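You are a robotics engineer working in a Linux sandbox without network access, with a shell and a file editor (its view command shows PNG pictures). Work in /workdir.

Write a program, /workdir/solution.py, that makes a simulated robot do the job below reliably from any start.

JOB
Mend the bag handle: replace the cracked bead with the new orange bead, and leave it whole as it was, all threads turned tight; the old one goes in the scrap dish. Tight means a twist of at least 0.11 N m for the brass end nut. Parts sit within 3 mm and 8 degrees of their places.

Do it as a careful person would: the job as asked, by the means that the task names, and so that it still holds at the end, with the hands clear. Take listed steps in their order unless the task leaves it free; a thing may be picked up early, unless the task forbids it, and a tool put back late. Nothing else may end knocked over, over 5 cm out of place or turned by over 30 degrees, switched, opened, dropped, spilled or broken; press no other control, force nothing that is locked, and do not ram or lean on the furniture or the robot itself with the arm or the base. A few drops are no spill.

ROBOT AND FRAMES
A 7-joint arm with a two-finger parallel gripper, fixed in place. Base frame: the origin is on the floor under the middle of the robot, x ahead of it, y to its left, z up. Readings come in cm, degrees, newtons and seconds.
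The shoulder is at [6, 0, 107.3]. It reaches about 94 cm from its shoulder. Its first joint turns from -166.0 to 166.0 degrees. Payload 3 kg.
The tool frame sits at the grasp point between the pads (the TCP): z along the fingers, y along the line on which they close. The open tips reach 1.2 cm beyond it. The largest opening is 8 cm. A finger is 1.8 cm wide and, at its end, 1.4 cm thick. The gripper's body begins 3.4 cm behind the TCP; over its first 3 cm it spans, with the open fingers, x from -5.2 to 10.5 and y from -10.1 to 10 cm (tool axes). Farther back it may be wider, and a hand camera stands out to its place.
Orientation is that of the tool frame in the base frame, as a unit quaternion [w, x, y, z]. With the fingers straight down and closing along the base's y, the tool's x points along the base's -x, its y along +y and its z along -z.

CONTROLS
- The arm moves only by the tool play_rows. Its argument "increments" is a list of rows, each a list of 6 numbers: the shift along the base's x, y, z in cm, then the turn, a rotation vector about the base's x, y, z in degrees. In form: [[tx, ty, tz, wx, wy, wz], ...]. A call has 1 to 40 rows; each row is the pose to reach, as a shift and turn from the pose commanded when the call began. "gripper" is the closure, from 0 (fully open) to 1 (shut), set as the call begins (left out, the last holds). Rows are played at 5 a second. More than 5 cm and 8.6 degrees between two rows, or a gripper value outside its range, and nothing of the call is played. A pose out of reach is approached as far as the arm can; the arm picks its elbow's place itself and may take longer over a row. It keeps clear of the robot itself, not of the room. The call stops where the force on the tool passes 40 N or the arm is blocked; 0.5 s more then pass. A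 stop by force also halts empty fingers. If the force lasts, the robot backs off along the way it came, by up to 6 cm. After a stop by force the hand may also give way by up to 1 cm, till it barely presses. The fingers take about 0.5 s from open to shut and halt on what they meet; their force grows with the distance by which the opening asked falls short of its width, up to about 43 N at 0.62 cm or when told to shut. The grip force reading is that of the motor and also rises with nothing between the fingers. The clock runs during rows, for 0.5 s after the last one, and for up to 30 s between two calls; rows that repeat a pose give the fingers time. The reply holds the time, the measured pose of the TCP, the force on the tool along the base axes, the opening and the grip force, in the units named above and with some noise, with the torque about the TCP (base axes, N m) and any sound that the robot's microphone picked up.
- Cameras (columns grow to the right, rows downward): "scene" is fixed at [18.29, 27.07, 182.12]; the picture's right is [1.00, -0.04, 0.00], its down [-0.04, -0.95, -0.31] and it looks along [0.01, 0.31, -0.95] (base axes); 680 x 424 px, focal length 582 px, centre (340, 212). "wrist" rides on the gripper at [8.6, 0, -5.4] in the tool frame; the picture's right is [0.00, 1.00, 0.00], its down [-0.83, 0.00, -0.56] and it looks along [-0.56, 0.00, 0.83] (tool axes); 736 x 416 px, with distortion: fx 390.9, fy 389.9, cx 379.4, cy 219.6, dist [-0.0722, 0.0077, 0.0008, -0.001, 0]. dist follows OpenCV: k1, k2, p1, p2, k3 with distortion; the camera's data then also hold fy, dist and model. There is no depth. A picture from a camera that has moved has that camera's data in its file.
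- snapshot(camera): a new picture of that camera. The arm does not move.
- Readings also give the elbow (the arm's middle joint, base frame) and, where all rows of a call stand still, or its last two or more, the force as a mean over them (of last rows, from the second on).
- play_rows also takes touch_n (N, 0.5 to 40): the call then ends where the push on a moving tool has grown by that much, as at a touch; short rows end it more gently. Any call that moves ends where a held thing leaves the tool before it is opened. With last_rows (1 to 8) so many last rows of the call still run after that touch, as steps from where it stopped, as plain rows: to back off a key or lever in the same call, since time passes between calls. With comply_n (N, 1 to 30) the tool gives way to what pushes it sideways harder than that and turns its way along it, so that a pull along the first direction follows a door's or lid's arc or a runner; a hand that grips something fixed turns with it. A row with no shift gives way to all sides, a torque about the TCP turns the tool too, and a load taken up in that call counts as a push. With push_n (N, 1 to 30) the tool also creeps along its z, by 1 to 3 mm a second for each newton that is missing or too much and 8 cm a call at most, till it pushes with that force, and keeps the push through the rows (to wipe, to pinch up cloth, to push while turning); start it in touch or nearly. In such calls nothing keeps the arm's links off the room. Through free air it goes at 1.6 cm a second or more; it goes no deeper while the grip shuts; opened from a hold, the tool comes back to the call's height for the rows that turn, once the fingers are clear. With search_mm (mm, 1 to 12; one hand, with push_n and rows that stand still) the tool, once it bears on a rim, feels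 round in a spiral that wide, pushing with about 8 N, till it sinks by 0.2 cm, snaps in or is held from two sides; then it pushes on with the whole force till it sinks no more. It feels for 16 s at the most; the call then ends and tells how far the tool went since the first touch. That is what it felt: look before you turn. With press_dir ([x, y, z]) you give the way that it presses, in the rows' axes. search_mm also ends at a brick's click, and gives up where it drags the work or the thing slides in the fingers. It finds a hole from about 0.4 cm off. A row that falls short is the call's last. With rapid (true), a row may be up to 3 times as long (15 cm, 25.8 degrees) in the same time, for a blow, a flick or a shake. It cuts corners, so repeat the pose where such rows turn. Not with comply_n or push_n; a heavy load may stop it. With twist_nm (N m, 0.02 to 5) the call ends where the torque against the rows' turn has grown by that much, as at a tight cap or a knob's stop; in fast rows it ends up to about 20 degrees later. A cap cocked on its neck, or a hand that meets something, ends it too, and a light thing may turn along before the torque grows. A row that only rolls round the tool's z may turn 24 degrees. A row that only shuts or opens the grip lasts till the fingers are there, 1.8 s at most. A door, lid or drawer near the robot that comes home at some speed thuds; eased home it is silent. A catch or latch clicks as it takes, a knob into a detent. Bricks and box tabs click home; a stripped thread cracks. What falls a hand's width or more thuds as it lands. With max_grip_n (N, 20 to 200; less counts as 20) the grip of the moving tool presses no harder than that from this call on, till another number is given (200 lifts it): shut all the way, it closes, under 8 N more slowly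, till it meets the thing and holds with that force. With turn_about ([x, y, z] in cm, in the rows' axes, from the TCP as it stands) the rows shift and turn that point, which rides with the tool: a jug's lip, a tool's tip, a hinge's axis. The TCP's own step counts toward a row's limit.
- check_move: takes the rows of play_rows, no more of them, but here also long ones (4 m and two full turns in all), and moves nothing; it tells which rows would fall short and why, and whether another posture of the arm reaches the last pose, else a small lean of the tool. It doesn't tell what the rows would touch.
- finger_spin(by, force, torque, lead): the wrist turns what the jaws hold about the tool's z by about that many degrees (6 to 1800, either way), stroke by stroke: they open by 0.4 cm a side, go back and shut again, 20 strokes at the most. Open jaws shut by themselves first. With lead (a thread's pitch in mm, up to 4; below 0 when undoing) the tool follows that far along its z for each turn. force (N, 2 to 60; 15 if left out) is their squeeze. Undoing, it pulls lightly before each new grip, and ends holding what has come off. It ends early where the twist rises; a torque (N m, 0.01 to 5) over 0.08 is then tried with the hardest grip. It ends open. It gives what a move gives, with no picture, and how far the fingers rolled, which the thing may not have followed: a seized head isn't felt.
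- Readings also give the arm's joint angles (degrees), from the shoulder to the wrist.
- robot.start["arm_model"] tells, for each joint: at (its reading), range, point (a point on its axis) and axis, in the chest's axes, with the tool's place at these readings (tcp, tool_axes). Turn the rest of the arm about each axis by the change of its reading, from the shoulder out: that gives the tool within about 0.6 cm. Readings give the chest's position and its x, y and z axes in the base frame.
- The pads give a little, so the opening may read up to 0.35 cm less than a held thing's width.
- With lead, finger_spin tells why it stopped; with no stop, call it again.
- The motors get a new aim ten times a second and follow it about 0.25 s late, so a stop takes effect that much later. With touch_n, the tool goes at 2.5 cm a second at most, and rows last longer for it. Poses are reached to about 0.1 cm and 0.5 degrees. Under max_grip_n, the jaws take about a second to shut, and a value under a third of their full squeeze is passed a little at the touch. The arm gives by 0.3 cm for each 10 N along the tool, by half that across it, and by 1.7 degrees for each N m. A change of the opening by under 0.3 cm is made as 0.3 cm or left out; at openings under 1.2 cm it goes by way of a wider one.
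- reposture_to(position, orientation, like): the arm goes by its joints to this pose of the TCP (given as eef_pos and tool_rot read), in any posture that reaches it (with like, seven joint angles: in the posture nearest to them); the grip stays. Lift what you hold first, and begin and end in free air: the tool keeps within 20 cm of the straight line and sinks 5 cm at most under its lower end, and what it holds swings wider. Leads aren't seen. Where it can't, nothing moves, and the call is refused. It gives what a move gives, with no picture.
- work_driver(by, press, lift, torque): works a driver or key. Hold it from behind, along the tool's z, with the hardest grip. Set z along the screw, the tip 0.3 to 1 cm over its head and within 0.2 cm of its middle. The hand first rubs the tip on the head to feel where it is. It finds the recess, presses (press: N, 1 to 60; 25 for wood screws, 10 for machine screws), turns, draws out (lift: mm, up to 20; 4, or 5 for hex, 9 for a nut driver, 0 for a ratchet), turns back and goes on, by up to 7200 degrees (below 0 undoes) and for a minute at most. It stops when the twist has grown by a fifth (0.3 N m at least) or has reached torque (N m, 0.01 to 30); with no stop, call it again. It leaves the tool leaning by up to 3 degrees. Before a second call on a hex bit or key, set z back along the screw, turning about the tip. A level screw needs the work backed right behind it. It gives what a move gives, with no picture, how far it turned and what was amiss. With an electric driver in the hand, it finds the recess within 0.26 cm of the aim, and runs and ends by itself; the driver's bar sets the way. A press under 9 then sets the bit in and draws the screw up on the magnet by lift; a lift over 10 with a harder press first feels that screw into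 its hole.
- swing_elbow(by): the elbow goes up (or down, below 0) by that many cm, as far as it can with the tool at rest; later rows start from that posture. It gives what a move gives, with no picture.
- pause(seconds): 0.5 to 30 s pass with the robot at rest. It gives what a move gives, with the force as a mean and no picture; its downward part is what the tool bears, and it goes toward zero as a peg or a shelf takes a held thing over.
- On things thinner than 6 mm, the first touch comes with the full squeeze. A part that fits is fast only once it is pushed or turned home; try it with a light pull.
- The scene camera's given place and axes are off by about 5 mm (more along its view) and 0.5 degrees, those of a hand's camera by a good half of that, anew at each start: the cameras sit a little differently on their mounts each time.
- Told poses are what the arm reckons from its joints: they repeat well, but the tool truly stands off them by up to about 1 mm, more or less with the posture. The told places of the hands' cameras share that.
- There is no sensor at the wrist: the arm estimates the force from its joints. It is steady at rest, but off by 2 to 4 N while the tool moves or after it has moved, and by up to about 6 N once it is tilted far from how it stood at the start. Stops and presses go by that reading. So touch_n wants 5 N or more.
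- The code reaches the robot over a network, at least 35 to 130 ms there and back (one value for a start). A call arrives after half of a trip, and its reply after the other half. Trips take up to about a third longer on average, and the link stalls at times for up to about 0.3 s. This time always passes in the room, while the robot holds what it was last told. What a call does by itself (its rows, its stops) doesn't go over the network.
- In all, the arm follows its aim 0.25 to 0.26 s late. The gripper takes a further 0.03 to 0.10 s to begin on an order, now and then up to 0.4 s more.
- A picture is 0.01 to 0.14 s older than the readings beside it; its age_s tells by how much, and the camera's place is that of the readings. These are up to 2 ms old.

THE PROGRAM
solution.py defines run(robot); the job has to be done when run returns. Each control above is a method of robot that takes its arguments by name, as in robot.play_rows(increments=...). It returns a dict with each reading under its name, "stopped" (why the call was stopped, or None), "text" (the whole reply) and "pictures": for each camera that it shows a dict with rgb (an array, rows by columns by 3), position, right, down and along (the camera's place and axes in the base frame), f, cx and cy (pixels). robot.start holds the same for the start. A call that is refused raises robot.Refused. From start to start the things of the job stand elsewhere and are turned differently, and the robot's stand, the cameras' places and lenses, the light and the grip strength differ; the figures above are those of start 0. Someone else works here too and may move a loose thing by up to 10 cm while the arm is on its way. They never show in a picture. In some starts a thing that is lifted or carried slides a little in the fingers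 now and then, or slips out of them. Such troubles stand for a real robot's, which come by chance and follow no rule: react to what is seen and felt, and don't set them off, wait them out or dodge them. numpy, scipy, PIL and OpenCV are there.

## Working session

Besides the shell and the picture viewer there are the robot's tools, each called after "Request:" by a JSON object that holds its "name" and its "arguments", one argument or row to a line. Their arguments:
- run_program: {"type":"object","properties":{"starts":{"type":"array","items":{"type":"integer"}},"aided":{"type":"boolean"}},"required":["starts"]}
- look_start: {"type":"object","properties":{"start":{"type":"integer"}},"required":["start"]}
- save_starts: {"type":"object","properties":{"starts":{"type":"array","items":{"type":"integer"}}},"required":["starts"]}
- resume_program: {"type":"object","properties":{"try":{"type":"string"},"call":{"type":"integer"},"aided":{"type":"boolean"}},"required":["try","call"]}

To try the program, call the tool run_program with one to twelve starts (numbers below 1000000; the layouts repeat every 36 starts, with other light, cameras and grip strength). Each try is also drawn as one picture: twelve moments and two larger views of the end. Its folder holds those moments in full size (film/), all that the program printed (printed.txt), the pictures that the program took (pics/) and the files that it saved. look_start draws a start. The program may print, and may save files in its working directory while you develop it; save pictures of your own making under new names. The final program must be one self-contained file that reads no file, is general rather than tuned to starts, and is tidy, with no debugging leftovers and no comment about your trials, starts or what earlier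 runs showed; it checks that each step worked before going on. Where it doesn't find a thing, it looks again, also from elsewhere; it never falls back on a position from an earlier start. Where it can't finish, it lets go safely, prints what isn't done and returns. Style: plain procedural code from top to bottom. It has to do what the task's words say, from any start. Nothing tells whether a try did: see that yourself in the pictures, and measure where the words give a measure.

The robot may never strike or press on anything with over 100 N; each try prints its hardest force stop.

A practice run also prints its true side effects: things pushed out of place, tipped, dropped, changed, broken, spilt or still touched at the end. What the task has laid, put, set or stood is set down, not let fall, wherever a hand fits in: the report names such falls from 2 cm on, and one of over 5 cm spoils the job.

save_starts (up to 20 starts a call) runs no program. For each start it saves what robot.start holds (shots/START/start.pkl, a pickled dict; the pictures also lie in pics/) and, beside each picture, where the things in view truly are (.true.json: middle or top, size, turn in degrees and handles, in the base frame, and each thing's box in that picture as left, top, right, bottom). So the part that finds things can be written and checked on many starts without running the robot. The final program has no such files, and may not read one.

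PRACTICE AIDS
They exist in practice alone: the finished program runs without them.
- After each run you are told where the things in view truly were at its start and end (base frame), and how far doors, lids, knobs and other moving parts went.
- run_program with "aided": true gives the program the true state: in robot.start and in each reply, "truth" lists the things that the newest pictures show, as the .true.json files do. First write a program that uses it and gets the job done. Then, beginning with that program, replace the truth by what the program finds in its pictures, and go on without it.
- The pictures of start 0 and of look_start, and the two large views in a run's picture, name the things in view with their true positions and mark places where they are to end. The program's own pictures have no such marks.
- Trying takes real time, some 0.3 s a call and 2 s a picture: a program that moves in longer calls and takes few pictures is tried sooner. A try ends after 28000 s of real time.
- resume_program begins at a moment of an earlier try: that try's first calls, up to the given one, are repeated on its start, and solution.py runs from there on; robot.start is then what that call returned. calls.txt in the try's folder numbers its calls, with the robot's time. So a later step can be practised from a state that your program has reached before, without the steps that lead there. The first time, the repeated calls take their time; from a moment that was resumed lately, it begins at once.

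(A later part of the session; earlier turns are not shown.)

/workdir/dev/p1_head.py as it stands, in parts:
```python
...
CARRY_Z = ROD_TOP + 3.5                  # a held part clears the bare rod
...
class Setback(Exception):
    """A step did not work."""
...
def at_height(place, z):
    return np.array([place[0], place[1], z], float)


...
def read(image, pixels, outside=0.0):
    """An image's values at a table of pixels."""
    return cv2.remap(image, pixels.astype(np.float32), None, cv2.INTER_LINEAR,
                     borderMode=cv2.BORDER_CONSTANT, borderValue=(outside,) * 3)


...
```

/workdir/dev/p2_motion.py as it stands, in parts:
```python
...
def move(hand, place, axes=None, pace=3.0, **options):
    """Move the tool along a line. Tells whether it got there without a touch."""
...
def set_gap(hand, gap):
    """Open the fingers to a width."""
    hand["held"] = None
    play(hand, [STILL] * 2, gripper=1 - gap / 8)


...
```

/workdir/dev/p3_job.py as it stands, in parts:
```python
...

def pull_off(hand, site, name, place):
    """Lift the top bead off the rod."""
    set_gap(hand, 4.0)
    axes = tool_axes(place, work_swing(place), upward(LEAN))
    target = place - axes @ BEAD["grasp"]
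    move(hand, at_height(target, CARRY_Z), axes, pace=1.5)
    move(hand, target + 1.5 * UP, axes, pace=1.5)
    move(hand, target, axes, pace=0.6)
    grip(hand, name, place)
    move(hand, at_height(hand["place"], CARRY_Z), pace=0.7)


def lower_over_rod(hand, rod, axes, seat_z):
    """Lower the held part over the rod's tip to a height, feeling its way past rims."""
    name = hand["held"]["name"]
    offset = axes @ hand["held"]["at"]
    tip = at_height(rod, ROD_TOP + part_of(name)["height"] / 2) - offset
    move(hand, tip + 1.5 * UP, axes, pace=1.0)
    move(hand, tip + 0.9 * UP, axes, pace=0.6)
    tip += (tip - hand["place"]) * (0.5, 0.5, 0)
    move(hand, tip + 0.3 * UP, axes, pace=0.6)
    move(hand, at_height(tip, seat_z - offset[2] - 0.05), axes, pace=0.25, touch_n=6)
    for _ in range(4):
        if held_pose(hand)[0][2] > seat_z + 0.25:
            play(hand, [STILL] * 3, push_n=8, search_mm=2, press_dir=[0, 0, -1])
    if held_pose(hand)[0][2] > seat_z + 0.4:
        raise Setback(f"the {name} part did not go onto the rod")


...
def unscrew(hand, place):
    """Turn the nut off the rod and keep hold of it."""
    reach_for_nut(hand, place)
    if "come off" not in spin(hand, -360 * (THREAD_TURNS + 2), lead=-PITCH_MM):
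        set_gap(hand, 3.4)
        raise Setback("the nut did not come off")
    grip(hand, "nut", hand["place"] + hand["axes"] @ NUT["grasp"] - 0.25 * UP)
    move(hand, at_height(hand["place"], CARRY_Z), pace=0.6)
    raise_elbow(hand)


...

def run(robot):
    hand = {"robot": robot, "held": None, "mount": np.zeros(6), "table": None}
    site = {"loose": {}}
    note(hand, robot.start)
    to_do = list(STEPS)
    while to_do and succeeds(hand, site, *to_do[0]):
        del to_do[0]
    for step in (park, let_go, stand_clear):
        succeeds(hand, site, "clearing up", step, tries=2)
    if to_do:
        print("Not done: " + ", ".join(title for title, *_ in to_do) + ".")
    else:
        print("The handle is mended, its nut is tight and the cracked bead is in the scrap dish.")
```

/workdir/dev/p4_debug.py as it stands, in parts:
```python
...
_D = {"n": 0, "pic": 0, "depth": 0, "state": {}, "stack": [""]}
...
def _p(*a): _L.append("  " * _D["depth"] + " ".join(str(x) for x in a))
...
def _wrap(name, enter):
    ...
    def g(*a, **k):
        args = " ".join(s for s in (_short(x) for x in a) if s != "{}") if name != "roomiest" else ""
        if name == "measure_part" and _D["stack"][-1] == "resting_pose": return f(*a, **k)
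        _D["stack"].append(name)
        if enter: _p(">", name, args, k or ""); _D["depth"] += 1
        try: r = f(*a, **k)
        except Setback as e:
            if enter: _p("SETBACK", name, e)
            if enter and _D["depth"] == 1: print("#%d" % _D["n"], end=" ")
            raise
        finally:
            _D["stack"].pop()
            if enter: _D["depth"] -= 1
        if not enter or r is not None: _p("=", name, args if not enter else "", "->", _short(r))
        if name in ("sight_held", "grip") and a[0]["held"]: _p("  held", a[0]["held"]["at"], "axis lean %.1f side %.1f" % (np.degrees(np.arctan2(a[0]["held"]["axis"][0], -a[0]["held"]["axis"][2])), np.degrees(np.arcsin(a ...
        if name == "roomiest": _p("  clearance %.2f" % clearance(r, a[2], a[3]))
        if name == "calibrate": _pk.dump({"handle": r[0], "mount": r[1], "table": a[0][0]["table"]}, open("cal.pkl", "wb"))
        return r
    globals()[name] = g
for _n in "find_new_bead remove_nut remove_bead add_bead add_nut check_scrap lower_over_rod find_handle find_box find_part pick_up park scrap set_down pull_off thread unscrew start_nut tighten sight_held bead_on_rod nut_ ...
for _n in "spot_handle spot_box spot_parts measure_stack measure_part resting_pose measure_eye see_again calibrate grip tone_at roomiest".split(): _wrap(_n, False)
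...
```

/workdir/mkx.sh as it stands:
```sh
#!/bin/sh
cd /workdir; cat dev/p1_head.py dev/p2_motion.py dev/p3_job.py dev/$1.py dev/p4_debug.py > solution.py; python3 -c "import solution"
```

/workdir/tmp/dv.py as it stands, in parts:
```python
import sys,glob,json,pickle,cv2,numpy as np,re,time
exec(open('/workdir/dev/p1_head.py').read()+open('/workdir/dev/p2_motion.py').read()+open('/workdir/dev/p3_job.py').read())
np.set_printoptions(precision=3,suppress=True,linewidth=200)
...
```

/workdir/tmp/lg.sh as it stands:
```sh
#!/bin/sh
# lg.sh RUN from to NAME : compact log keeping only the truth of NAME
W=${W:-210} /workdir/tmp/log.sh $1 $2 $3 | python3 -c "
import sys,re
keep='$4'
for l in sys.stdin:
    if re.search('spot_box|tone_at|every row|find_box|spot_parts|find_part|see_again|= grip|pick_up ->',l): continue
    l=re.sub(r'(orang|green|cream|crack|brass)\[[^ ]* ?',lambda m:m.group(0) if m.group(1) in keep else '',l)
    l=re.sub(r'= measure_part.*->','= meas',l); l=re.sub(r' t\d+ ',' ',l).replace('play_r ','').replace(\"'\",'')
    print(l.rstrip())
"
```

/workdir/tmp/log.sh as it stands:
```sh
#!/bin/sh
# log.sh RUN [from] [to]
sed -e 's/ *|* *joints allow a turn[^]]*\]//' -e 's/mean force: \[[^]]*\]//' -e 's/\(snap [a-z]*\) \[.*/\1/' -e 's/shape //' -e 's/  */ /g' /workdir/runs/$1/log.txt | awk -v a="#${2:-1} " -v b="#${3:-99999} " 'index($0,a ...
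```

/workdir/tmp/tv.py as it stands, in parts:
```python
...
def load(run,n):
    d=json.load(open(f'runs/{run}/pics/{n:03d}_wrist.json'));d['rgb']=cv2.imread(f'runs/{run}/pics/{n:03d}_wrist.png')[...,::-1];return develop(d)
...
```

```bash
cd /workdir; tmp/lg.sh 029_start20 14 28 x | cut -c1-170; tmp/lg.sh 029_start20 28 200 crack | grep "clearance\|gripper: 0.[78]\|held \["; tmp/lg.sh 029_start20 88 200 crack | cut -c1-150
```

```text
 #14 snap wrist
 = measure_stack [40.11 54.58 74. ] 5 True [0.40, 0.80, 1.20] -> [[40.11 54.58 74. ], 0.94]
 = measure_stack [40.11 54.58 74. ] 5 True [0.40, 0.80, 1.20] -> [[40.43 55.05 74. ], 0.67]
 = measure_stack [40.11 54.58 74. ] 5 True [0.40, 0.80, 1.20] -> [[40.46 54.63 74. ], 0.68]
 = measure_stack [40.11 54.58 74. ] 5 True [0.40, 0.80, 1.20] -> [[40.96 54.71 74. ], 0.94]
 = measure_stack [40.11 54.58 74. ] 5 True [0.40, 0.80, 1.20] -> [[40.85 54.66 74. ], 0.89]
 = measure_stack [40.11 54.58 74. ] 5 True [0.40, 0.80, 1.20] -> [[40.22 54.8 74. ], 0.68]
 = calibrate [{}, {}, {}, {}, {}, {}] [40.11 54.58 74. ] -> [[40.53 54.92 74. ], [-0.21 0.31 -0.66 0.07 -0.06 -0.1 ], 0.92]
 = meas [[40.55 54.93 88.91], [ 0. -0. 1.], 0.84]
 = meas [[40.52 54.93 88.9 ], [ 0. -0. 1.], 0.87]
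 = meas [[40.54 54.93 88.9 ], [-0. 0. 1.], 0.71]
 = meas [[40.52 54.93 88.91], [-0. -0. 1.], 0.80]
 = meas [[40.55 54.97 88.91], [0. 0. 1.], 0.85]
 = meas [[40.55 54.93 88.91], [0. 0. 1.], 0.70]
 = meas [[40.52 54.93 88.9 ], [-0. 0. 1.], 0.75]
 = meas [[40.54 54.93 88.9 ], [-0. 0. 1.], 0.74]
 = meas [[40.52 54.93 88.91], [-0. 0. 1.], 0.67]
 = meas [[40.55 54.96 88.91], [0. 0. 1.], 0.72]
 = meas [[40.55 54.93 88.91], [ 0. -0. 1.], 0.68]
 = meas [[40.52 54.93 88.9 ], [0. 0. 1.], 0.68]
 = meas [[40.54 54.93 88.9 ], [0. 0. 1.], 0.71]
 = meas [[40.52 54.93 88.91], [ 0. -0. 1.], 0.66]
 = meas [[40.55 54.96 88.91], [ 0. -0. 1.], 0.69]
 = meas [[40.55 54.93 88.91], [0. 0. 1.], 0.67]
 = meas [[40.52 54.93 88.9 ], [-0. 0. 1.], 0.70]
 = meas [[40.54 54.93 88.9 ], [-0. 0. 1.], 0.70]
 = meas [[40.52 54.93 88.91], [-0. 0. 1.], 0.67]
 = meas [[40.54 54.96 88.91], [0. 0. 1.], 0.69]
 = meas [[40.55 54.93 88.9 ], [0. 0. 1.], 0.60]
 = meas [[40.52 54.93 88.9 ], [-0. 0. 1.], 0.65]
 = meas [[40.54 54.93 88.9 ], [0. 0. 1.], 0.63]
 = meas [[40.52 54.93 88.9 ], [-0. 0. 1.], 0.63]
 = meas [[40.54 54.96 88.91], [0. 0. 1.], 0.57]
 = meas [[40.55 54.93 88.9 ], [0. 0. 1.], 0.61]
 = meas [[40.52 54.93 88.9 ], [0. 0. 1.], 0.67]
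 = meas [[40.54 54.93 88.9 ], [-0. 0. 1.], 0.64]
 = meas [[40.52 54.93 88.9 ], [-0. 0. 1.], 0.66]
 = meas [[40.54 54.96 88.91], [0. 0. 1.], 0.56]
 = meas [[40.55 54.93 88.9 ], [0. 0. 1.], 0.59]
 = meas [[40.52 54.93 88.9 ], [0. 0. 1.], 0.66]
 = meas [[40.54 54.93 88.9 ], [-0. 0. 1.], 0.63]
 = meas [[40.52 54.93 88.9 ], [ 0. -0. 1.], 0.61]
 = meas [[40.54 54.97 88.91], [0. 0. 1.], 0.53]
 = meas [[40.55 54.93 88.9 ], [ 0. -0. 1.], 0.58]
 = meas [[40.52 54.93 88.91], [-0. 0. 1.], 0.68]
 = meas [[40.54 54.93 88.9 ], [-0. 0. 1.], 0.65]
 = meas [[40.52 54.93 88.9 ], [0. 0. 1.], 0.66]
 = meas [[40.54 54.97 88.91], [-0. 0. 1.], 0.58]
 = meas [[40.55 54.93 88.9 ], [ 0. -0. 1.], 0.59]
 = meas [[40.52 54.93 88.9 ], [0. 0. 1.], 0.64]
 = meas [[40.54 54.93 88.9 ], [0. 0. 1.], 0.62]
 = meas [[40.53 54.93 88.9 ], [0. 0. 1.], 0.61]
 = meas [[40.54 54.97 88.91], [-0. 0. 1.], 0.56]
 = meas [[40.55 54.93 88.9 ], [ 0. -0. 1.], 0.59]
 = meas [[40.52 54.93 88.91], [-0. 0. 1.], 0.61]
 = meas [[40.54 54.93 88.9 ], [0. 0. 1.], 0.60]
 = meas [[40.53 54.93 88.9 ], [0. 0. 1.], 0.64]
 = meas [[40.54 54.97 88.91], [0. 0. 1.], 0.59]
 = meas [[40.55 54.93 88.9 ], [ 0. -0. 1.], 0.59]
 = meas [[40.52 54.93 88.91], [0. 0. 1.], 0.59]
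 = meas [[40.54 54.93 88.9 ], [0. 0. 1.], 0.61]
 = meas [[40.52 54.93 88.9 ], [0. 0. 1.], 0.65]
 = meas [[40.54 54.97 88.91], [0. 0. 1.], 0.57]
 = meas [[40.55 54.93 88.9 ], [ 0. -0. 1.], 0.60]
 = meas [[40.52 54.93 88.91], [-0. 0. 1.], 0.57]
 = meas [[40.54 54.93 88.9 ], [-0. 0. 1.], 0.62]
 = meas [[40.52 54.93 88.9 ], [-0. 0. 1.], 0.66]
 = meas [[40.54 54.97 88.91], [0. 0. 1.], 0.66]
 = meas [[40.55 54.93 88.9 ], [ 0. -0. 1.], 0.65]
 = meas [[40.52 54.93 88.91], [-0. 0. 1.], 0.58]
 = meas [[40.54 54.93 88.9 ], [0. 0. 1.], 0.65]
 = meas [[40.52 54.93 88.91], [0. 0. 1.], 0.64]
 = meas [[40.54 54.97 88.91], [-0. 0. 1.], 0.71]
 = meas [[40.55 54.93 88.9 ], [ 0. -0. 1.], 0.63]
 = meas [[40.52 54.93 88.91], [-0. 0. 1.], 0.57]
 = meas [[40.54 54.93 88.9 ], [-0. 0. 1.], 0.63]
 = meas [[40.52 54.93 88.91], [-0. 0. 1.], 0.63]
 = meas [[40.55 54.96 88.91], [0. 0. 1.], 0.63]
 = meas [[40.55 54.93 88.91], [ 0. -0. 1.], 0.66]
 = meas [[40.52 54.93 88.9 ], [-0. -0. 1.], 0.62]
 = meas [[40.54 54.93 88.9 ], [-0. 0. 1.], 0.67]
 = meas [[40.52 54.93 88.91], [-0. 0. 1.], 0.65]
 = meas [[40.55 54.97 88.91], [0. 0. 1.], 0.67]
 = meas [[40.55 54.93 88.91], [0. 0. 1.], 0.70]
 = meas [[40.52 54.93 88.9 ], [-0. 0. 1.], 0.69]
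 = meas [[40.54 54.93 88.9 ], [0. 0. 1.], 0.66]
 = meas [[40.52 54.93 88.91], [-0. -0. 1.], 0.70]
 = meas [[40.54 54.97 88.9 ], [-0. 0. 1.], 0.70]
 = meas [[40.55 54.93 88.91], [0. 0. 1.], 0.70]
 = meas [[40.52 54.93 88.9 ], [-0. 0. 1.], 0.68]
 = meas [[40.54 54.93 88.9 ], [0. 0. 1.], 0.71]
 = meas [[40.52 54.93 88.91], [0. 0. 1.], 0.71]
 = meas [[40.55 54.97 88.9 ], [0. 0. 1.], 0.71]
 = meas [[40.55 54.93 88.91], [0. 0. 1.], 0.71]
 = meas [[40.52 54.93 88.9 ], [0. 0. 1.], 0.73]
 = meas [[40.54 54.93 88.9 ], [0. 0. 1.], 0.73]
 = meas [[40.52 54.93 88.91], [-0. 0. 1.], 0.68]
 = meas [[40.55 54.97 88.91], [ 0. -0. 1.], 0.71]
 = meas [[40.55 54.93 88.91], [0. 0. 1.], 0.73]
 = meas [[40.52 54.93 88.9 ], [0. 0. 1.], 0.68]
 = meas [[40.54 54.93 88.9 ], [0. 0. 1.], 0.73]
 = meas [[40.52 54.93 88.91], [0. 0. 1.], 0.70]
 = meas [[40.55 54.97 88.91], [ 0. -0. 1.], 0.71]
 = meas [[40.55 54.93 88.91], [0. 0. 1.], 0.72]
 = meas [[40.52 54.93 88.9 ], [0. 0. 1.], 0.74]
 = meas [[40.54 54.93 88.9 ], [0. 0. 1.], 0.73]
 = meas [[40.52 54.93 88.91], [-0. 0. 1.], 0.67]
 = meas [[40.55 54.97 88.91], [ 0. -0. 1.], 0.73]
 = meas [[40.55 54.93 88.91], [0. 0. 1.], 0.67]
 = meas [[40.52 54.93 88.9 ], [0. 0. 1.], 0.86]
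 = meas [[40.54 54.93 88.9 ], [0. 0. 1.], 0.70]
 = meas [[40.52 54.93 88.91], [-0. 0. 1.], 0.71]
 = meas [[40.55 54.97 88.9 ], [ 0. -0. 1.], 0.78]
 = meas [[40.54 54.93 88.91], [ 0. -0. 1.], 0.74]
 = meas [[40.52 54.93 88.9 ], [0. 0. 1.], 0.87]
 = meas [[40.54 54.93 88.9 ], [0. 0. 1.], 0.70]
 = meas [[40.52 54.93 88.91], [-0. -0. 1.], 0.79]
 = meas [[40.55 54.97 88.9 ], [ 0. -0. 1.], 0.83]
 = meas [[40.55 54.93 88.91], [ 0. -0. 1.], 0.84]
 = meas [[40.52 54.93 88.9 ], [ 0. -0. 1.], 0.87]
 = meas [[40.54 54.93 88.9 ], [-0. 0. 1.], 0.71]
 = meas [[40.52 54.93 88.91], [-0. -0. 1.], 0.80]
 = meas [[40.55 54.97 88.91], [0. 0. 1.], 0.85]
 = meas [[40.55 54.93 88.91], [0. 0. 1.], 0.74]
 = meas [[40.52 54.94 88.9 ], [ 0. -0. 1.], 0.86]
 = meas [[40.54 54.93 88.9 ], [-0. 0. 1.], 0.73]
 = meas [[40.52 54.93 88.91], [-0. 0. 1.], 0.76]
 = meas [[40.54 54.96 88.91], [0. 0. 1.], 0.83]
 = meas [[40.55 54.93 88.91], [0. 0. 1.], 0.70]
 = meas [[40.52 54.93 88.9 ], [ 0. -0. 1.], 0.82]
 = meas [[40.54 54.93 88.9 ], [-0. 0. 1.], 0.74]
 = meas [[40.52 54.93 88.91], [-0. 0. 1.], 0.72]
 = meas [[40.54 54.96 88.91], [0. 0. 1.], 0.83]
 = meas [[40.55 54.93 88.91], [-0. 0. 1.], 0.68]
 = meas [[40.52 54.93 88.9 ], [-0. 0. 1.], 0.77]
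 = meas [[40.54 54.93 88.9 ], [-0. 0. 1.], 0.72]
 = meas [[40.52 54.93 88.91], [-0. 0. 1.], 0.68]
 = meas [[40.54 54.96 88.91], [0. 0. 1.], 0.74]
 = meas [[40.55 54.93 88.91], [0. 0. 1.], 0.69]
 = meas [[40.52 54.93 88.9 ], [-0. 0. 1.], 0.74]
 = meas [[40.54 54.93 88.9 ], [-0. 0. 1.], 0.71]
 = meas [[40.52 54.93 88.91], [-0. 0. 1.], 0.67]
 = meas [[40.55 54.96 88.91], [0. 0. 1.], 0.67]
 = measure_eye [{}, {}, {}, {}, {}] [40.53 54.92 88.9 ] -> 0.17
#15 18 [23.92 52.16 93.46] F [-0.5 -1. 1.1] gap 7.99 0N q [ 37 12 36 128 -30 41 -89]
#16 11 [15.36 51.84 92.6 ] F [-0.5 1. -1. ] gap 7.99 0N q [ 30 8 47 144 -29 12 -153]
#17 16 {touch_n: 12} [15.52 51.75 78. ] F [-1.3 0.1 1.1] gap 7.99 0N q [ 61 31 8 129 -87 2 -100]
#18 9 [15.47 51.78 92.57] F [-1.6 0.1 -0.4] gap 7.99 0N q [ 28 8 48 144 -28 12 -154]
#19 10 [ 5.89 46.94 94.66] F [-1. 0.1 0.6] gap 7.99 0N q [ 51 -5 48 148 -71 39 -54]
#20 snap wrist
> find_new_bead
 #21 snap scene
 #22 2 [ 4.59 47.07 94.53] F [-0.3 -0.7 -0.2] gap 7.99 0N q [ 52 -4 49 147 -71 41 -54]
 #23 snap wrist
 #24 2 [ 5.48 46.97 94.64] F [-2.4 0. 1.1] gap 7.99 0N q [ 51 -5 48 148 -71 39 -54]
 #25 snap wrist
 = resting_pose orange [ 7.93 48.52 75.5 ] -> [[ 8. 48.44 75.6 ], [-0. 0. 1.], 0.88]
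 #26 3 [ 1.24 46.77 94.61] F [-1.7 -0.2 1.3] gap 7.99 0N q [ 54 -5 51 147 -70 40 -54]
 #27 snap wrist
 = resting_pose orange [ 8. 48.44 75.5 ] -> [[ 8.02 48.39 75.6 ], [0. 0. 1.], 0.78]
> remove_nut
 > nut_on_rod
 #28 18 [27.74 51.22 93.92] F [-0.6 -3. 0.7] gap 7.99 0N q [ 38 20 33 115 -22 62 -24]
 #40 3 {gripper: 0.83375, max_grip_n: 25} [40.47 55. 90.92] F [-1.5 -1.6 0. ] gap 1.87 21N q [ 20 37 44 103 -30 52 -202]
 held [-0. 0. 1.06] axis lean 0.9 side -0.6
 held [0.05 0.05 1.05] axis lean -0.3 side -0.4
 clearance 0.50
 #59 3 {gripper: 0.7737499999999999, max_grip_n: 25} [40.33 54.95 87.72] F [-1. -0.3 2.3] gap 2.41 21N q [ 40 31 25 114 -89 45 -56]
 held [-0.28 0.07 0.6 ] axis lean 45.0 side -0.2
 held [-0.22 0.11 0.47] axis lean 44.7 side 0.2
 clearance 0.45
 #76 3 {gripper: 0.7737499999999999, max_grip_n: 25} [40.26 54.94 85.62] F [-1.9 3.5 0.5] gap 2.43 21N q [ 40 33 25 114 -92 46 -54]
 held [-0.39 0.03 0.63] axis lean 45.2 side -0.0
 held [-0.3 0.09 0.65] axis lean 41.2 side 0.9
 clearance 0.49
#88 snap wrist crack[40.5,55.0,82.7]/0/0.0
= measure_stack [40.53 54.92 74. ] 3 False -> [[40.56 54.95 74. ], 0.67]
#89 3 [40.48 54.9 92.57] F [-0.4 -0.5 2.4] gap 3.38 0N q [ 38 25 27 116 -83 46 -62]
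#90 7 [40.59 54.99 87.04] F [-1. -0.1 0.8] gap 3.38 0N q [ 40 32 25 114 -90 45 -56]
#91 5 {gripper: 1.0} [40.58 55. 87.05] F [-1.5 2.5 0.9] gap 0.47 21N q [ 40 32 25 114 -90 45 -56]
#92 3 [40.58 55. 87.05] F [-1.3 3.3 -1.4] gap 0.47 21N q [ 40 32 25 114 -90 45 -56]
#93 3 [40.58 55. 87.05] F [-1.2 3.9 -3.5] gap 0.47 21N q [ 40 32 25 114 -90 45 -56]
#94 3 [40.59 55.01 87.05] F [-2.8 0.7 -8.9] gap 0.47 21N q [ 40 32 25 114 -90 45 -56]
#95 3 [40.59 55.01 87.05] F [ -3.7 2.3 -12.5] gap 0.47 22N q [ 40 32 25 114 -90 45 -56]
#96 3 [40.59 55. 87.05] F [ -3.5 3.2 -14.5] gap 0.47 21N q [ 40 32 25 114 -90 45 -56]
#97 3 [40.59 55.01 87.05] F [ -3.3 1.5 -16.3] gap 0.47 21N q [ 40 32 25 114 -89 45 -56]
#98 3 [40.59 55. 87.06] F [ -3.3 4.1 -18.7] gap 0.47 21N q [ 40 32 25 114 -89 45 -56]
#99 3 [40.59 55.01 87.11] F [ -2.6 2.1 -19. ] gap 0.47 22N q [ 40 32 25 114 -89 45 -57]
#100 3 [40.59 55.01 87.13] F [ -2.4 2.3 -19.6] gap 0.47 21N q [ 40 32 25 114 -89 45 -57]
#101 3 [40.6 55.02 87.33] F [ -3.3 1.2 -20. ] gap 0.47 21N q [ 40 31 25 114 -89 45 -57]
#102 3 [40.63 55.02 87.61] F [ -3.4 1.3 -17.7] gap 0.47 21N q [ 40 31 25 114 -89 45 -57]
#103 3 [40.65 55.04 87.7 ] F [ -4.2 0.9 -18. ] gap 0.45 21N q [ 40 31 25 114 -89 45 -57]
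#104 3 [40.65 55.03 87.79] F [ -4. 1.4 -17.4] gap 0.45 21N q [ 40 31 25 114 -89 45 -57]
#105 3 [40.71 55.02 88.12] F [ -2.4 0.2 -13.4] gap 0.45 21N q [ 40 30 25 114 -88 45 -58]
#106 snap wrist crack[40.5,55.0,82.7]/0/0.0
#107 10 {touch_n: 25} [40.73 55.06 87.76] F [-0.9 -5.2 17.5] gap 0.45 21N q [ 40 31 25 114 -89 45 -56]
#108 2 {gripper: 0.5} [40.73 55.05 87.77] F [-0.7 -0.5 2.3] gap 4.03 0N q [ 40 31 25 114 -89 45 -56]
#109 4 [40.65 54.97 91.71] F [-0.9 -1.3 2.4] gap 4.03 0N q [ 39 26 26 115 -84 45 -62]
#110 snap wrist crack[40.5,55.0,82.7]/0/0.0
```

```bash
cd /workdir && python3 - <<'E'
def rep(a,b):
    global s
    assert s.count(a)==1,(s.count(a),a)
    s=s.replace(a,b)
p='/workdir/dev/p3_job.py'; s=open(p).read()
rep('''def pull_off(hand, site, name, place):''','''def lift_off(hand):
    """Lift the held part clear of the rod, but not the rod out of its clip."""
    if not move(hand, at_height(hand["place"], CARRY_Z), pace=0.5, touch_n=11):
        set_gap(hand, 4.0)
        raise Setback("the part sticks on the rod")


def pull_off(hand, site, name, place):''')
rep('''    move(hand, at_height(hand["place"], CARRY_Z), pace=0.7)
''','''    lift_off(hand)
''')
rep('''    move(hand, at_height(hand["place"], CARRY_Z), pace=0.6)
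''','''    lift_off(hand)
''')
rep('''        raise Setback(f"the {name} part did not go onto the rod")
''','''        lift_off(hand)
        raise Setback(f"the {name} part did not go onto the rod")
''')
open(p,'w').write(s)
p='/workdir/dev/p4_debug.py'; s=open(p).read()
rep('''_D["stack"][-1] == "resting_pose"''','''_D["stack"][-1] in ("resting_pose", "measure_eye")''')
rep('''def run(robot):
''','''def run(robot):
    global FAULTS
    FAULTS = globals().get("FAULT_TABLE", {}).get(str([round(float(v), 1) for v in robot.start["eef_pos"]]), FAULTS)
''')
rep('''"find_new_bead remove_nut''','''"unwind find_new_bead remove_nut''')
rep('''        if enter: _p(">", name''','''        if name in ("unwind", "park") and (not a[0]["held"] if name == "park" else abs(a[0]["joints"][2]) <= 60 and abs(a[0]["joints"][4]) <= 135 and a[0]["joints"][5] >= 0): _D["stack"].pop(); return f(*a, **k)
        if enter: _p(">", name''')
open(p,'w').write(s)
E
cat > tmp/mkf.py <<'E'
"mkf.py 'python dict start->faults' : writes dev/ef.py"
import sys,pickle
def F(name,where,**k): return dict(name=name,**{'in':where},at=k.pop('at',.5),**k)
T=eval(sys.argv[1]); out={}
for s,f in T.items():
    d=pickle.load(open(f'/workdir/shots/{s}/start.pkl','rb')); out[str([round(float(v),1) for v in d['eef_pos']])]=f
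assert len(out)==len(T)
open('/workdir/dev/ef.py','w').write('\n\nFAULT_TABLE = %r\n'%out)
E
python3 tmp/mkf.py "{36:[F('cream','pull_off',z=89.9),F('green','pull_off',z=92.6),F('cracked','scrap find_box')],
37:[F('nut','unscrew',z=92.6),F('orange','lower_over_rod',at=1),F('cream','lower_over_rod',skip=3,z=89.9)],
38:[F('nut','lower_over_rod',at=1),F('green','park find_box',at=.35),F('cracked','pull_off',z=87)],
47:[F('cream','park find_box',at=.35,tilt=-50),F('orange','pick_up',at=.4,tilt=-50),F('nut','start_nut',at=.75)],
59:[F('cracked','scrap set_down',at=1,tilt=-40),F('green','thread',at=.8),F('nut','lower_over_rod',skip=2,at=1)],
}" && ./mkx.sh ef
```

```text
(no output)
```

Request:
{"name": "run_program", "arguments": {
  "starts": [36,37,38,47,59,21,20],
  "aided": true
}}

```text
start 36: the program ran to its end; ended at 786 s after 265 calls; force stops 0; side effects: none; picture: runs/030_start36/film.png
truly, at the start (base frame, cm): cream bead middle [40.5, 65.0, 78.3], turned 0.0 degrees; green bead middle [40.5, 65.0, 80.5], turned 0.0 degrees; orange bead middle [8.0, 58.5, 75.6], turned 0.0 degrees; green bead middle [40.5, 65.0, 84.9], turned 0.0 degrees; cream bead middle [40.5, 65.0, 87.1], turned 0.0 degrees; handle rod middle [40.5, 65.0, 81.7], turned 0.0 degrees; brass end nut middle [40.5, 65.0, 89.8], turned 0.0 degrees; cracked bead middle [40.5, 65.0, 82.7], turned 0.0 degrees; scrap dish top [7.5, 72.5, 74.5], turned 0.0 degrees; bead tray middle [12.5, 57.5, 74.5], turned 0.0 degrees; scrap dish middle [7.5, 72.5, 75.3], turned 0.0 degrees
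truly, at the end (base frame, cm): cream bead middle [40.5, 65.0, 78.3], turned 0.0 degrees; green bead middle [40.5, 65.0, 80.5], turned 0.0 degrees; orange bead middle [40.5, 65.0, 82.7], turned -15.0 degrees; green bead middle [40.4, 65.0, 84.9], turned -8.0 degrees; cream bead middle [40.5, 65.0, 87.1], turned -10.0 degrees; handle rod middle [40.5, 65.0, 81.7], turned 0.0 degrees; brass end nut middle [40.5, 65.0, 89.8], turned -175.0 degrees; cracked bead middle [7.5, 72.5, 75.6], turned 114.0 degrees; scrap dish top [7.4, 72.5, 74.5], turned 0.0 degrees; scrap dish middle [7.4, 72.5, 75.3], turned 0.0 degrees; bead tray middle [12.5, 57.5, 74.5], turned 0.0 degrees; bag handle leaflet middle [5.5, 91.5, 87.3], turned 0.0 degrees
FAULT cream pull_off; #55 Setback in taking the cream bead off: the part slipped out of the fingers.
FAULT green pull_off; #81 Setback in taking the green bead off: the part slipped out of the fingers.
FAULT cracked scrap find_box; #107 Setback in scrapping the cracked bead: the part slipped out of the fingers.
#115 Setback in scrapping the cracked bead: the fingers missed the cracked part.
#124 Setback in scrapping the cracked bead: the fingers missed the cracked part.
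#133 Setback in scrapping the cracked bead: the fingers missed the cracked part.
The handle is mended, its nut is tight and the cracked bead is in the scrap dish.

start 37: the program ran to its end; ended at 636 s after 232 calls; force stops 0; side effects: handle bead on the floor; picture: runs/030_start37/film.png
truly, at the start (base frame, cm): cream bead middle [35.5, 60.0, 78.3], turned 0.0 degrees; green bead middle [35.5, 60.0, 80.5], turned 0.0 degrees; orange bead middle [3.0, 53.5, 75.6], turned 0.0 degrees; green bead middle [35.5, 60.0, 84.9], turned 0.0 degrees; cream bead middle [35.5, 60.0, 87.1], turned 0.0 degrees; brass end nut middle [35.5, 60.0, 89.8], turned 0.0 degrees; cracked bead middle [35.5, 60.0, 82.7], turned 0.0 degrees; scrap dish top [15.5, 65.4, 74.5], turned -5.0 degrees
truly, at the end (base frame, cm): cream bead middle [35.5, 60.0, 78.3], turned 0.0 degrees; green bead middle [35.5, 60.0, 80.5], turned 0.0 degrees; green bead middle [35.5, 60.0, 82.7], turned 14.0 degrees; cream bead middle [12.4, 50.2, 75.6], turned 33.0 degrees; handle rod middle [35.5, 60.0, 81.7], turned 0.0 degrees; brass end nut middle [12.5, 55.0, 76.1], turned -57.0 degrees; cracked bead middle [15.5, 65.2, 75.6], turned -27.0 degrees; scrap dish top [15.5, 65.4, 74.5], turned -5.0 degrees; scrap dish middle [15.5, 65.4, 75.3], turned -5.0 degrees; bead tray middle [7.5, 52.5, 74.5], turned 0.0 degrees; repair slip middle [44.5, 83.0, 74.0], turned 7.0 degrees; clutch bag middle [41.4, 95.6, 81.6], turned -12.0 degrees
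FAULT nut unscrew; #36 Setback in taking the nut off: the part slipped out of the fingers.
#37 Setback in taking the nut off: the arm was stopped: stopped in row 3: the held thing left the tool; the commanded pose is now the measured one.
FAULT orange lower_over_rod; #124 Setback in threading the orange bead: the part slipped out of the fingers.
#148 Setback in threading the green bead: the green bead is not in its place.
#157 Setback in threading the green bead: the green part is no longer where it was.
#165 Setback in threading the green bead: the hand met something on its way down.
#174 Setback in threading the green bead: the hand met something on its way down.
#182 Setback in threading the green bead: the hand met something on its way down.
#190 Setback in threading the green bead: the hand met something on its way down.
#199 Setback in threading the green bead: the hand met something on its way down.
#208 Setback in threading the green bead: the hand met something on its way down.
#217 Setback in threading the green bead: the hand met something on its way down.
#226 Setback in threading the green bead: the hand met something on its way down.
Not done: threading the green bead, threading the cream bead, screwing the nut tight, checking the scrap dish.

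start 38: the program ran to its end; ended at 777 s after 255 calls; force stops 0; side effects: none; picture: runs/030_start38/film.png
truly, at the start (base frame, cm): cream bead middle [35.5, 60.0, 78.3], turned 0.0 degrees; green bead middle [35.5, 60.0, 80.5], turned 0.0 degrees; orange bead middle [3.0, 53.5, 75.6], turned 0.0 degrees; green bead middle [35.5, 60.0, 84.9], turned 0.0 degrees; cream bead middle [35.5, 60.0, 87.1], turned 0.0 degrees; handle rod middle [35.5, 60.0, 81.7], turned 0.0 degrees; brass end nut middle [35.5, 60.0, 89.8], turned 0.0 degrees; cracked bead middle [35.5, 60.0, 82.7], turned 0.0 degrees; scrap dish top [26.7, 49.9, 74.5], turned -135.0 degrees
truly, at the end (base frame, cm): cream bead middle [35.5, 60.0, 78.3], turned 0.0 degrees; green bead middle [35.5, 60.0, 80.5], turned 0.0 degrees; orange bead middle [35.5, 60.0, 82.7], turned -22.0 degrees; green bead middle [35.5, 60.0, 84.9], turned 54.0 degrees; cream bead middle [35.5, 60.0, 87.1], turned -10.0 degrees; handle rod middle [35.5, 60.0, 81.7], turned 0.0 degrees; brass end nut middle [35.5, 60.0, 89.8], turned 176.0 degrees; cracked bead middle [26.9, 50.0, 75.6], turned -58.0 degrees; scrap dish top [26.9, 49.7, 74.5], turned -137.0 degrees; scrap dish middle [26.9, 49.7, 75.3], turned -137.0 degrees; bead tray middle [7.5, 52.5, 74.5], turned 0.0 degrees
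FAULT green park find_box; #73 Setback in taking the green bead off: the part slipped out of the fingers.
FAULT cracked pull_off; #108 Setback in scrapping the cracked bead: the part slipped out of the fingers.
#206 Setback in screwing the nut tight: the part slipped out of the fingers.
FAULT nut lower_over_rod; #225 Setback in screwing the nut tight: the part slipped out of the fingers.
#226 Setback in screwing the nut tight: the arm was stopped: stopped in row 3: the held thing left the tool; the commanded pose is now the measured one.
The handle is mended, its nut is tight and the cracked bead is in the scrap dish.

start 47: the program ran to its end; ended at 354 s after 140 calls; force stops 0; side effects: none; picture: runs/030_start47/film.png
truly, at the start (base frame, cm): cream bead middle [35.5, 65.0, 78.3], turned 0.0 degrees; green bead middle [35.5, 65.0, 80.5], turned 0.0 degrees; orange bead middle [3.0, 58.5, 75.6], turned 0.0 degrees; green bead middle [35.5, 65.0, 84.9], turned 0.0 degrees; cream bead middle [35.5, 65.0, 87.1], turned 0.0 degrees; handle rod middle [35.5, 65.0, 81.7], turned 0.0 degrees; brass end nut middle [35.5, 65.0, 89.8], turned 0.0 degrees; cracked bead middle [35.5, 65.0, 82.7], turned 0.0 degrees; scrap dish top [24.4, 61.5, 74.5], turned -70.0 degrees; bead tray middle [7.5, 57.5, 74.5], turned 0.0 degrees; scrap dish middle [24.4, 61.5, 75.3], turned -70.0 degrees
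truly, at the end (base frame, cm): orange bead middle [3.0, 58.5, 75.6], turned 0.0 degrees; green bead middle [35.5, 65.0, 84.9], turned 0.0 degrees; cream bead middle [31.8, 60.4, 75.2], turned -1.0 degrees; handle rod middle [35.5, 65.0, 81.7], turned 0.0 degrees; brass end nut middle [12.4, 55.1, 76.1], turned -104.0 degrees; scrap dish top [24.4, 61.5, 74.5], turned -70.0 degrees; scrap dish middle [24.4, 61.5, 75.3], turned -70.0 degrees; repair slip middle [44.5, 88.0, 74.0], turned 7.0 degrees; bead tray middle [7.5, 57.5, 74.5], turned 0.0 degrees; clutch bag middle [41.4, 100.6, 81.6], turned -12.0 degrees
FAULT cream park find_box; #55 Setback in taking the cream bead off: the part slipped out of the fingers.
#63 Setback in taking the cream bead off: the fingers missed the cream part.
#72 Setback in taking the cream bead off: the fingers missed the cream part.
#81 Setback in taking the cream bead off: the fingers missed the cream part.
#90 Setback in taking the cream bead off: the fingers missed the cream part.
#99 Setback in taking the cream bead off: the fingers missed the cream part.
#108 Setback in taking the cream bead off: the fingers missed the cream part.
#117 Setback in taking the cream bead off: the fingers missed the cream part.
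#126 Setback in taking the cream bead off: the fingers missed the cream part.
#135 Setback in taking the cream bead off: the fingers missed the cream part.
Not done: taking the cream bead off, taking the green bead off, scrapping the cracked bead, threading the orange bead, threading the green bead, threading the cream bead, screwing the nut tight, checking the scrap dish.

start 59: the program ran to its end; ended at 560 s after 215 calls; force stops 0; side effects: handle bead old was dropped, not set down; picture: runs/030_start59/film.png
truly, at the start (base frame, cm): cream bead middle [45.5, 65.0, 78.3], turned 0.0 degrees; green bead middle [45.5, 65.0, 80.5], turned 0.0 degrees; orange bead middle [13.0, 58.5, 75.6], turned 0.0 degrees; green bead middle [45.5, 65.0, 84.9], turned 0.0 degrees; cream bead middle [45.5, 65.0, 87.1], turned 0.0 degrees; brass end nut middle [45.5, 65.0, 89.8], turned 0.0 degrees; cracked bead middle [45.5, 65.0, 82.7], turned 0.0 degrees; scrap dish top [36.1, 58.3, 74.5], turned 22.0 degrees
truly, at the end (base frame, cm): cream bead middle [45.5, 65.0, 78.3], turned 0.0 degrees; green bead middle [45.5, 65.0, 80.5], turned 0.0 degrees; orange bead middle [13.0, 58.5, 75.6], turned 0.0 degrees; green bead middle [22.7, 60.0, 75.6], turned -44.0 degrees; cream bead middle [17.6, 60.0, 75.6], turned 6.0 degrees; handle rod middle [45.5, 65.0, 81.7], turned 0.0 degrees; brass end nut middle [22.4, 54.8, 76.1], turned 156.0 degrees; cracked bead middle [36.0, 61.8, 75.7], turned 170.0 degrees; scrap dish top [36.3, 59.2, 74.5], turned 23.0 degrees; scrap dish middle [36.3, 59.2, 75.3], turned 23.0 degrees; bead tray middle [17.5, 57.5, 74.5], turned 0.0 degrees; repair slip middle [54.5, 88.0, 74.0], turned 7.0 degrees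; bag handle leaflet middle [5.0, 89.1, 87.3], turned 12.0 degrees
FAULT cracked scrap set_down; #102 Setback in scrapping the cracked bead: the part slipped out of the fingers.
#114 Setback in scrapping the cracked bead: the fingers met something beside the cracked part.
#126 Setback in scrapping the cracked bead: the fingers met something beside the cracked part.
#138 Setback in scrapping the cracked bead: the fingers met something beside the cracked part.
#150 Setback in scrapping the cracked bead: the fingers met something beside the cracked part.
#162 Setback in scrapping the cracked bead: the fingers met something beside the cracked part.
#174 Setback in scrapping the cracked bead: the fingers met something beside the cracked part.
#186 Setback in scrapping the cracked bead: the fingers met something beside the cracked part.
#198 Setback in scrapping the cracked bead: the fingers met something beside the cracked part.
#210 Setback in scrapping the cracked bead: the fingers met something beside the cracked part.
Not done: scrapping the cracked bead, threading the orange bead, threading the green bead, threading the cream bead, screwing the nut tight, checking the scrap dish.

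start 21: the program ran to its end; ended at 660 s after 200 calls; force stops 0; side effects: none; picture: runs/030_start21/film.png
truly, at the start (base frame, cm): cream bead middle [35.5, 65.0, 78.3], turned 0.0 degrees; green bead middle [35.5, 65.0, 80.5], turned 0.0 degrees; orange bead middle [3.0, 58.5, 75.6], turned 0.0 degrees; green bead middle [35.5, 65.0, 84.9], turned 0.0 degrees; cream bead middle [35.5, 65.0, 87.1], turned 0.0 degrees; handle rod middle [35.5, 65.0, 81.7], turned 0.0 degrees; brass end nut middle [35.5, 65.0, 89.8], turned 0.0 degrees; cracked bead middle [35.5, 65.0, 82.7], turned 0.0 degrees; scrap dish top [21.4, 72.0, 74.5], turned -169.0 degrees; bead tray middle [7.5, 57.5, 74.5], turned 0.0 degrees
truly, at the end (base frame, cm): cream bead middle [35.5, 65.0, 78.3], turned -1.0 degrees; green bead middle [35.5, 65.0, 80.5], turned -1.0 degrees; orange bead middle [35.5, 65.0, 82.7], turned -17.0 degrees; green bead middle [35.5, 65.0, 84.9], turned -5.0 degrees; cream bead middle [35.5, 65.0, 87.1], turned -7.0 degrees; handle rod middle [35.5, 65.0, 81.7], turned 0.0 degrees; brass end nut middle [35.5, 65.0, 89.8], turned 163.0 degrees; cracked bead middle [21.1, 71.9, 75.6], turned 9.0 degrees; scrap dish top [21.4, 72.0, 74.5], turned -169.0 degrees; scrap dish middle [21.4, 72.0, 75.3], turned -169.0 degrees; bead tray middle [7.5, 57.5, 74.5], turned 0.0 degrees; bag handle leaflet middle [-8.1, 95.1, 87.3], turned -17.0 degrees; repair slip middle [44.5, 88.0, 74.0], turned 7.0 degrees
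The handle is mended, its nut is tight and the cracked bead is in the scrap dish.

start 20: the program ran to its end; ended at 695 s after 202 calls; force stops 0; side effects: none; picture: runs/030_start20/film.png
truly, at the start (base frame, cm): cream bead middle [40.5, 55.0, 78.3], turned 0.0 degrees; green bead middle [40.5, 55.0, 80.5], turned 0.0 degrees; orange bead middle [8.0, 48.5, 75.6], turned 0.0 degrees; green bead middle [40.5, 55.0, 84.9], turned 0.0 degrees; cream bead middle [40.5, 55.0, 87.1], turned 0.0 degrees; handle rod middle [40.5, 55.0, 81.7], turned 0.0 degrees; brass end nut middle [40.5, 55.0, 89.8], turned 0.0 degrees; cracked bead middle [40.5, 55.0, 82.7], turned 0.0 degrees; scrap dish top [7.5, 62.5, 74.5], turned 0.0 degrees
truly, at the end (base frame, cm): cream bead middle [40.5, 55.0, 78.3], turned 0.0 degrees; green bead middle [40.5, 55.0, 80.5], turned 0.0 degrees; handle rod middle [40.5, 55.0, 81.7], turned 0.0 degrees; cracked bead middle [7.1, 62.2, 75.6], turned 49.0 degrees; scrap dish top [7.5, 62.5, 74.5], turned 0.0 degrees; scrap dish middle [7.5, 62.5, 75.3], turned 0.0 degrees; bead tray middle [12.5, 47.5, 74.5], turned 0.0 degrees; bag handle leaflet middle [6.9, 87.5, 87.3], turned -13.0 degrees
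The handle is mended, its nut is tight and the cracked bead is in the scrap dish.
```

```bash
cd /workdir; tmp/log.sh 030_start36 107 113 | grep -v "play_r" | cut -c1-220; echo; tmp/log.sh 030_start47 55 59 | grep -v "play_r"| cut -c1-220; echo;  tmp/log.sh 030_start37 123 128 | grep -v "play_r"| cut -c1-220; echo; tmp/lg.sh 030_start21 170 197 brass | grep -v "^ *#[0-9]* [0-9]* \[" | cut -c1-220; python3 tmp/dv.py 030_start36 110 >/dev/null
```

```text
 SETBACK find_box the part slipped out of the fingers
 SETBACK scrap the part slipped out of the fingers
 SETBACK remove_bead the part slipped out of the fingers
> remove_bead cracked 2 
 > bead_on_rod 2 
 #109 snap wrist orang[8.0,58.5,75.6]/0/0.0
 = measure_part [40.76 64.96 89.1 ] [0. 0. 1.] [0.10, 0.03, 2] -> [[40.54 64.92 89.1 ], [ 0. -0.02 1. ], 0.26]
 = measure_stack [40.76 64.96 74.01] 3 False -> [[40.57 65.04 74.01], 0.42]
 = tone_at arr(48, 3) -> [-0.36 -0.04 -0.5 ]
 = bead_on_rod -> [40.57 65.04 82.7 ]
 > pull_off cracked [40.57 65.04 82.7 ] 

 SETBACK find_box the part slipped out of the fingers
 SETBACK park the part slipped out of the fingers
 SETBACK remove_bead the part slipped out of the fingers
> remove_bead cream 4 
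 > bead_on_rod 4 
 #57 snap wrist orang[3.0,58.5,75.6]/0/0.0 green[35.5,65.0,84.9]/0/0.0 cream[31.8,60.4,75.2]/90/-1.0
 = measure_part [35.61 64.9 89.1 ] [0. 0. 1.] [0.10, 0.03, 2] -> [[35.33 64.84 89.1 ], [-0.04 -0. 1. ], 0.39]
 = measure_stack [35.61 64.9 74.03] 5 False -> [[35.58 64.85 74.03], 0.39]
 = tone_at arr(48, 3) -> [-0.39 -0.03 -0.51]
 = bead_on_rod -> [35.61 64.9 87.1 ]
 > pull_off cream [35.61 64.9 87.1 ] 

 #123 snap wrist orang[32.3,59.2,91.9]/1/-29.0 green[7.4,50.2,75.6]/0/39.0 cream[12.4,50.2,75.6]/0/33.0 brass[12.5,55.0,76.1]/0/-57.0 crack[15.5,65.2,75.6]/0/-27.0
 > sight_held 
 = measure_part [32.25 59.09 91.94] [-0.01 -0. 1. ] [0.30, 0.30, 8] -> [[32.26 59.1 92.11], [-0.02 -0.01 1. ], 0.81]
 held [-0.21 0.02 0.47] axis lean 44.2 side 0.2
 = measure_stack [35.38 59.9 74.01] 2 False -> [[35.42 59.81 74.01], 0.77]
 > lower_over_rod [35.42 59.81 74.01] R(14,44.2) 82.70 
 FAULT {'name': 'orange', 'in': 'lower_over_rod', 'at': 1, 'skip': -1, 'used': 1}
 SETBACK lower_over_rod the part slipped out of the fingers
 SETBACK thread the part slipped out of the fingers
 SETBACK add_bead the part slipped out of the fingers
> add_bead orange 2 
 > bead_on_rod 2 
 #126 snap wrist orang[36.4,38.1,1.2]/90/106.0 green[7.4,50.2,75.6]/0/39.0 cream[12.4,50.2,75.6]/0/33.0 brass[12.5,55.0,76.1]/0/-57.0 crack[15.5,65.2,75.6]/0/-27.0
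 = measure_part [35.38 59.9 89.1 ] [0. 0. 1.] [0.10, 0.03, 2] -> [[35.38 59.73 89.1 ], [-0.03 -0.01 1. ], 0.24]
 = measure_stack [35.38 59.9 74.01] 3 False -> [[35.4 59.94 74.01], 0.47]
 = tone_at arr(48, 3) -> [-0.41 -0.04 -0.45]
 = bead_on_rod -> [35.4 59.94 82.7 ]
> add_bead green 3 
 > pick_up green 
 > find_part green 

 #170 snap wrist brass[12.4,55.2,76.1]/0/-104.0
 = resting_pose nut [12.25 55.2 75.5 ] -> [[12.27 55.2 75.2 ], [ 0. -0. 1.], 0.75]
 = roomiest -> [[12.27 55.2 76.03], R(-96,0.0)]
 clearance 0.50
 #174 14 {touch_n: 12} [12.32 55.2 80.53] F [0.4 0.2 0.9] gap 2.87 0N q [ 73 28 10 125 -10 28 7]
 #175 snap wrist brass[12.4,55.2,76.1]/0/-104.0
 = meas [[12.31 55.23 75.2 ], [0. 0. 1.], 0.81]
 #177 6 {touch_n: 9} [12.26 55.18 76. ] F [-1. 0.7 2.8] gap 2.87 0N q [ 74 34 9 124 -12 23 8]
 #178 3 {gripper: 0.83375, max_grip_n: 25} [12.26 55.2 76.02] F [-1.2 0.6 2.5] gap 2.01 24N q [ 74 34 9 124 -12 23 8]
 held [-0.03 -0.05 0.82] axis lean -0.2 side 0.4
 = measure_eye [{}, {}] [12.31 55.23 75.2 ] -> 88.89
 > start_nut 88.89
 #181 snap wrist brass[33.6,64.1,92.8]/1/-163.0
 > sight_held
 = meas [[33.65 64.1 91.86], [0.01 0.01 1. ], 0.91]
 held [-0.02 -0. 0.8 ] axis lean -0.7 side 0.1
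 = measure_stack [35.45 64.99 74.01] 5 False -> [[35.5 64.99 74.01], 0.83]
 > lower_over_rod [35.5 64.99 74.01] R(-154,0.0) 89.38
 #185 5 {touch_n: 6} [35.52 64.98 90.23] F [0.6 0. 1. ] gap 1.98 24N q [66 40 0 86 0 54 40] STOP stopped in row 5: the force on the tool changed by as much as was asked
 > tighten
 #186 1 {max_grip_n: 200} [35.52 64.98 90.23] F [ 0.9 -0.1 1.1] gap 1.98 24N q [66 40 0 86 0 54 40]
 #187 finger {by: 1800.0, force: 15, lead: 0.8, torque: 0.18} [35.58 65. 89.96] F [-0.1 -0.5 -0.7] gap 3.2 0N q [ 67 40 -2 86 2 54 109] fingers rolled: 1150.0 | strokes: 7
 #188 swing_ {by: 20} [35.58 65. 89.96] F [-0.1 -0.5 -0.6] gap 3.2 0N q [ 67 40 -2 86 2 54 109] out of reach, approached as far as the arm can: row 1
 #189 finger {by: 1370.0, force: 15, lead: 0.8, torque: 0.18} [35.58 64.99 89.71] F [-1.7 -0.3 -0.1] gap 3.2 0N q [ 52 42 17 85 -12 56 18] STOP the twist at the wrist rose to the torque asked for f
 #190 2 {gripper: 0.575} [35.59 64.99 89.71] F [-1.8 -0.3 -0.2] gap 3.5 0N q [ 52 42 17 85 -12 56 18]
 #192 finger {by: 120.0, force: 15, torque: 0.18} [35.58 64.99 89.81] F [-1.2 1.3 0.8] gap 3.1 0N q [ 52 42 16 85 -12 56 21] STOP the twist at the wrist rose to the torque asked for fingers rolled: 2
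 #193 2 {gripper: 0.5} [35.58 64.99 89.8 ] F [-1.1 1.3 0.8] gap 4.03 0N q [ 52 42 16 85 -12 56 21]
 > nut_on_rod
 #196 snap wrist brass[35.5,65.0,89.8]/0/163.0
 = measure_stack [35.45 64.99 74.01] 5 True -> [[35.47 64.98 74.01], 0.91]
 = meas [[35.48 64.99 88.95], [-0. 0. 1.], 0.96]
 = meas [[35.48 64.99 88.95], [-0. 0. 1.], 0.96]
 = meas [[35.48 64.98 88.95], [-0. 0. 1.], 0.96]
 = nut_on_rod -> [35.48 64.99 88.95]
> check_scrap
 > is_scrappedTraceback (most recent call last):
  File "/workdir/tmp/dv.py", line 37, in <module>
    run=sys.argv[1];ns=[int(a) for a in sys.argv[2:]];sheet([full(run,n,.8 if len(ns)>4 else 1) for n in ns],2 if len(ns)<=4 else 3)
                                                             ~~~~^^^^^^^^^^^^^^^^^^^^^^^^^^^^^^
  File "/workdir/tmp/dv.py", line 31, in full
    im=cv2.resize(cv2.imread(files(run)[0][n]),(int(736*k),int(416*k)),interpolation=cv2.INTER_AREA);cv2.putText(im,f'{run[4:]} #{n}',(3,14),0,.45,(0,255,255),1);return im
                             ~~~~~~~~~~~~~^^^
KeyError: 110
```

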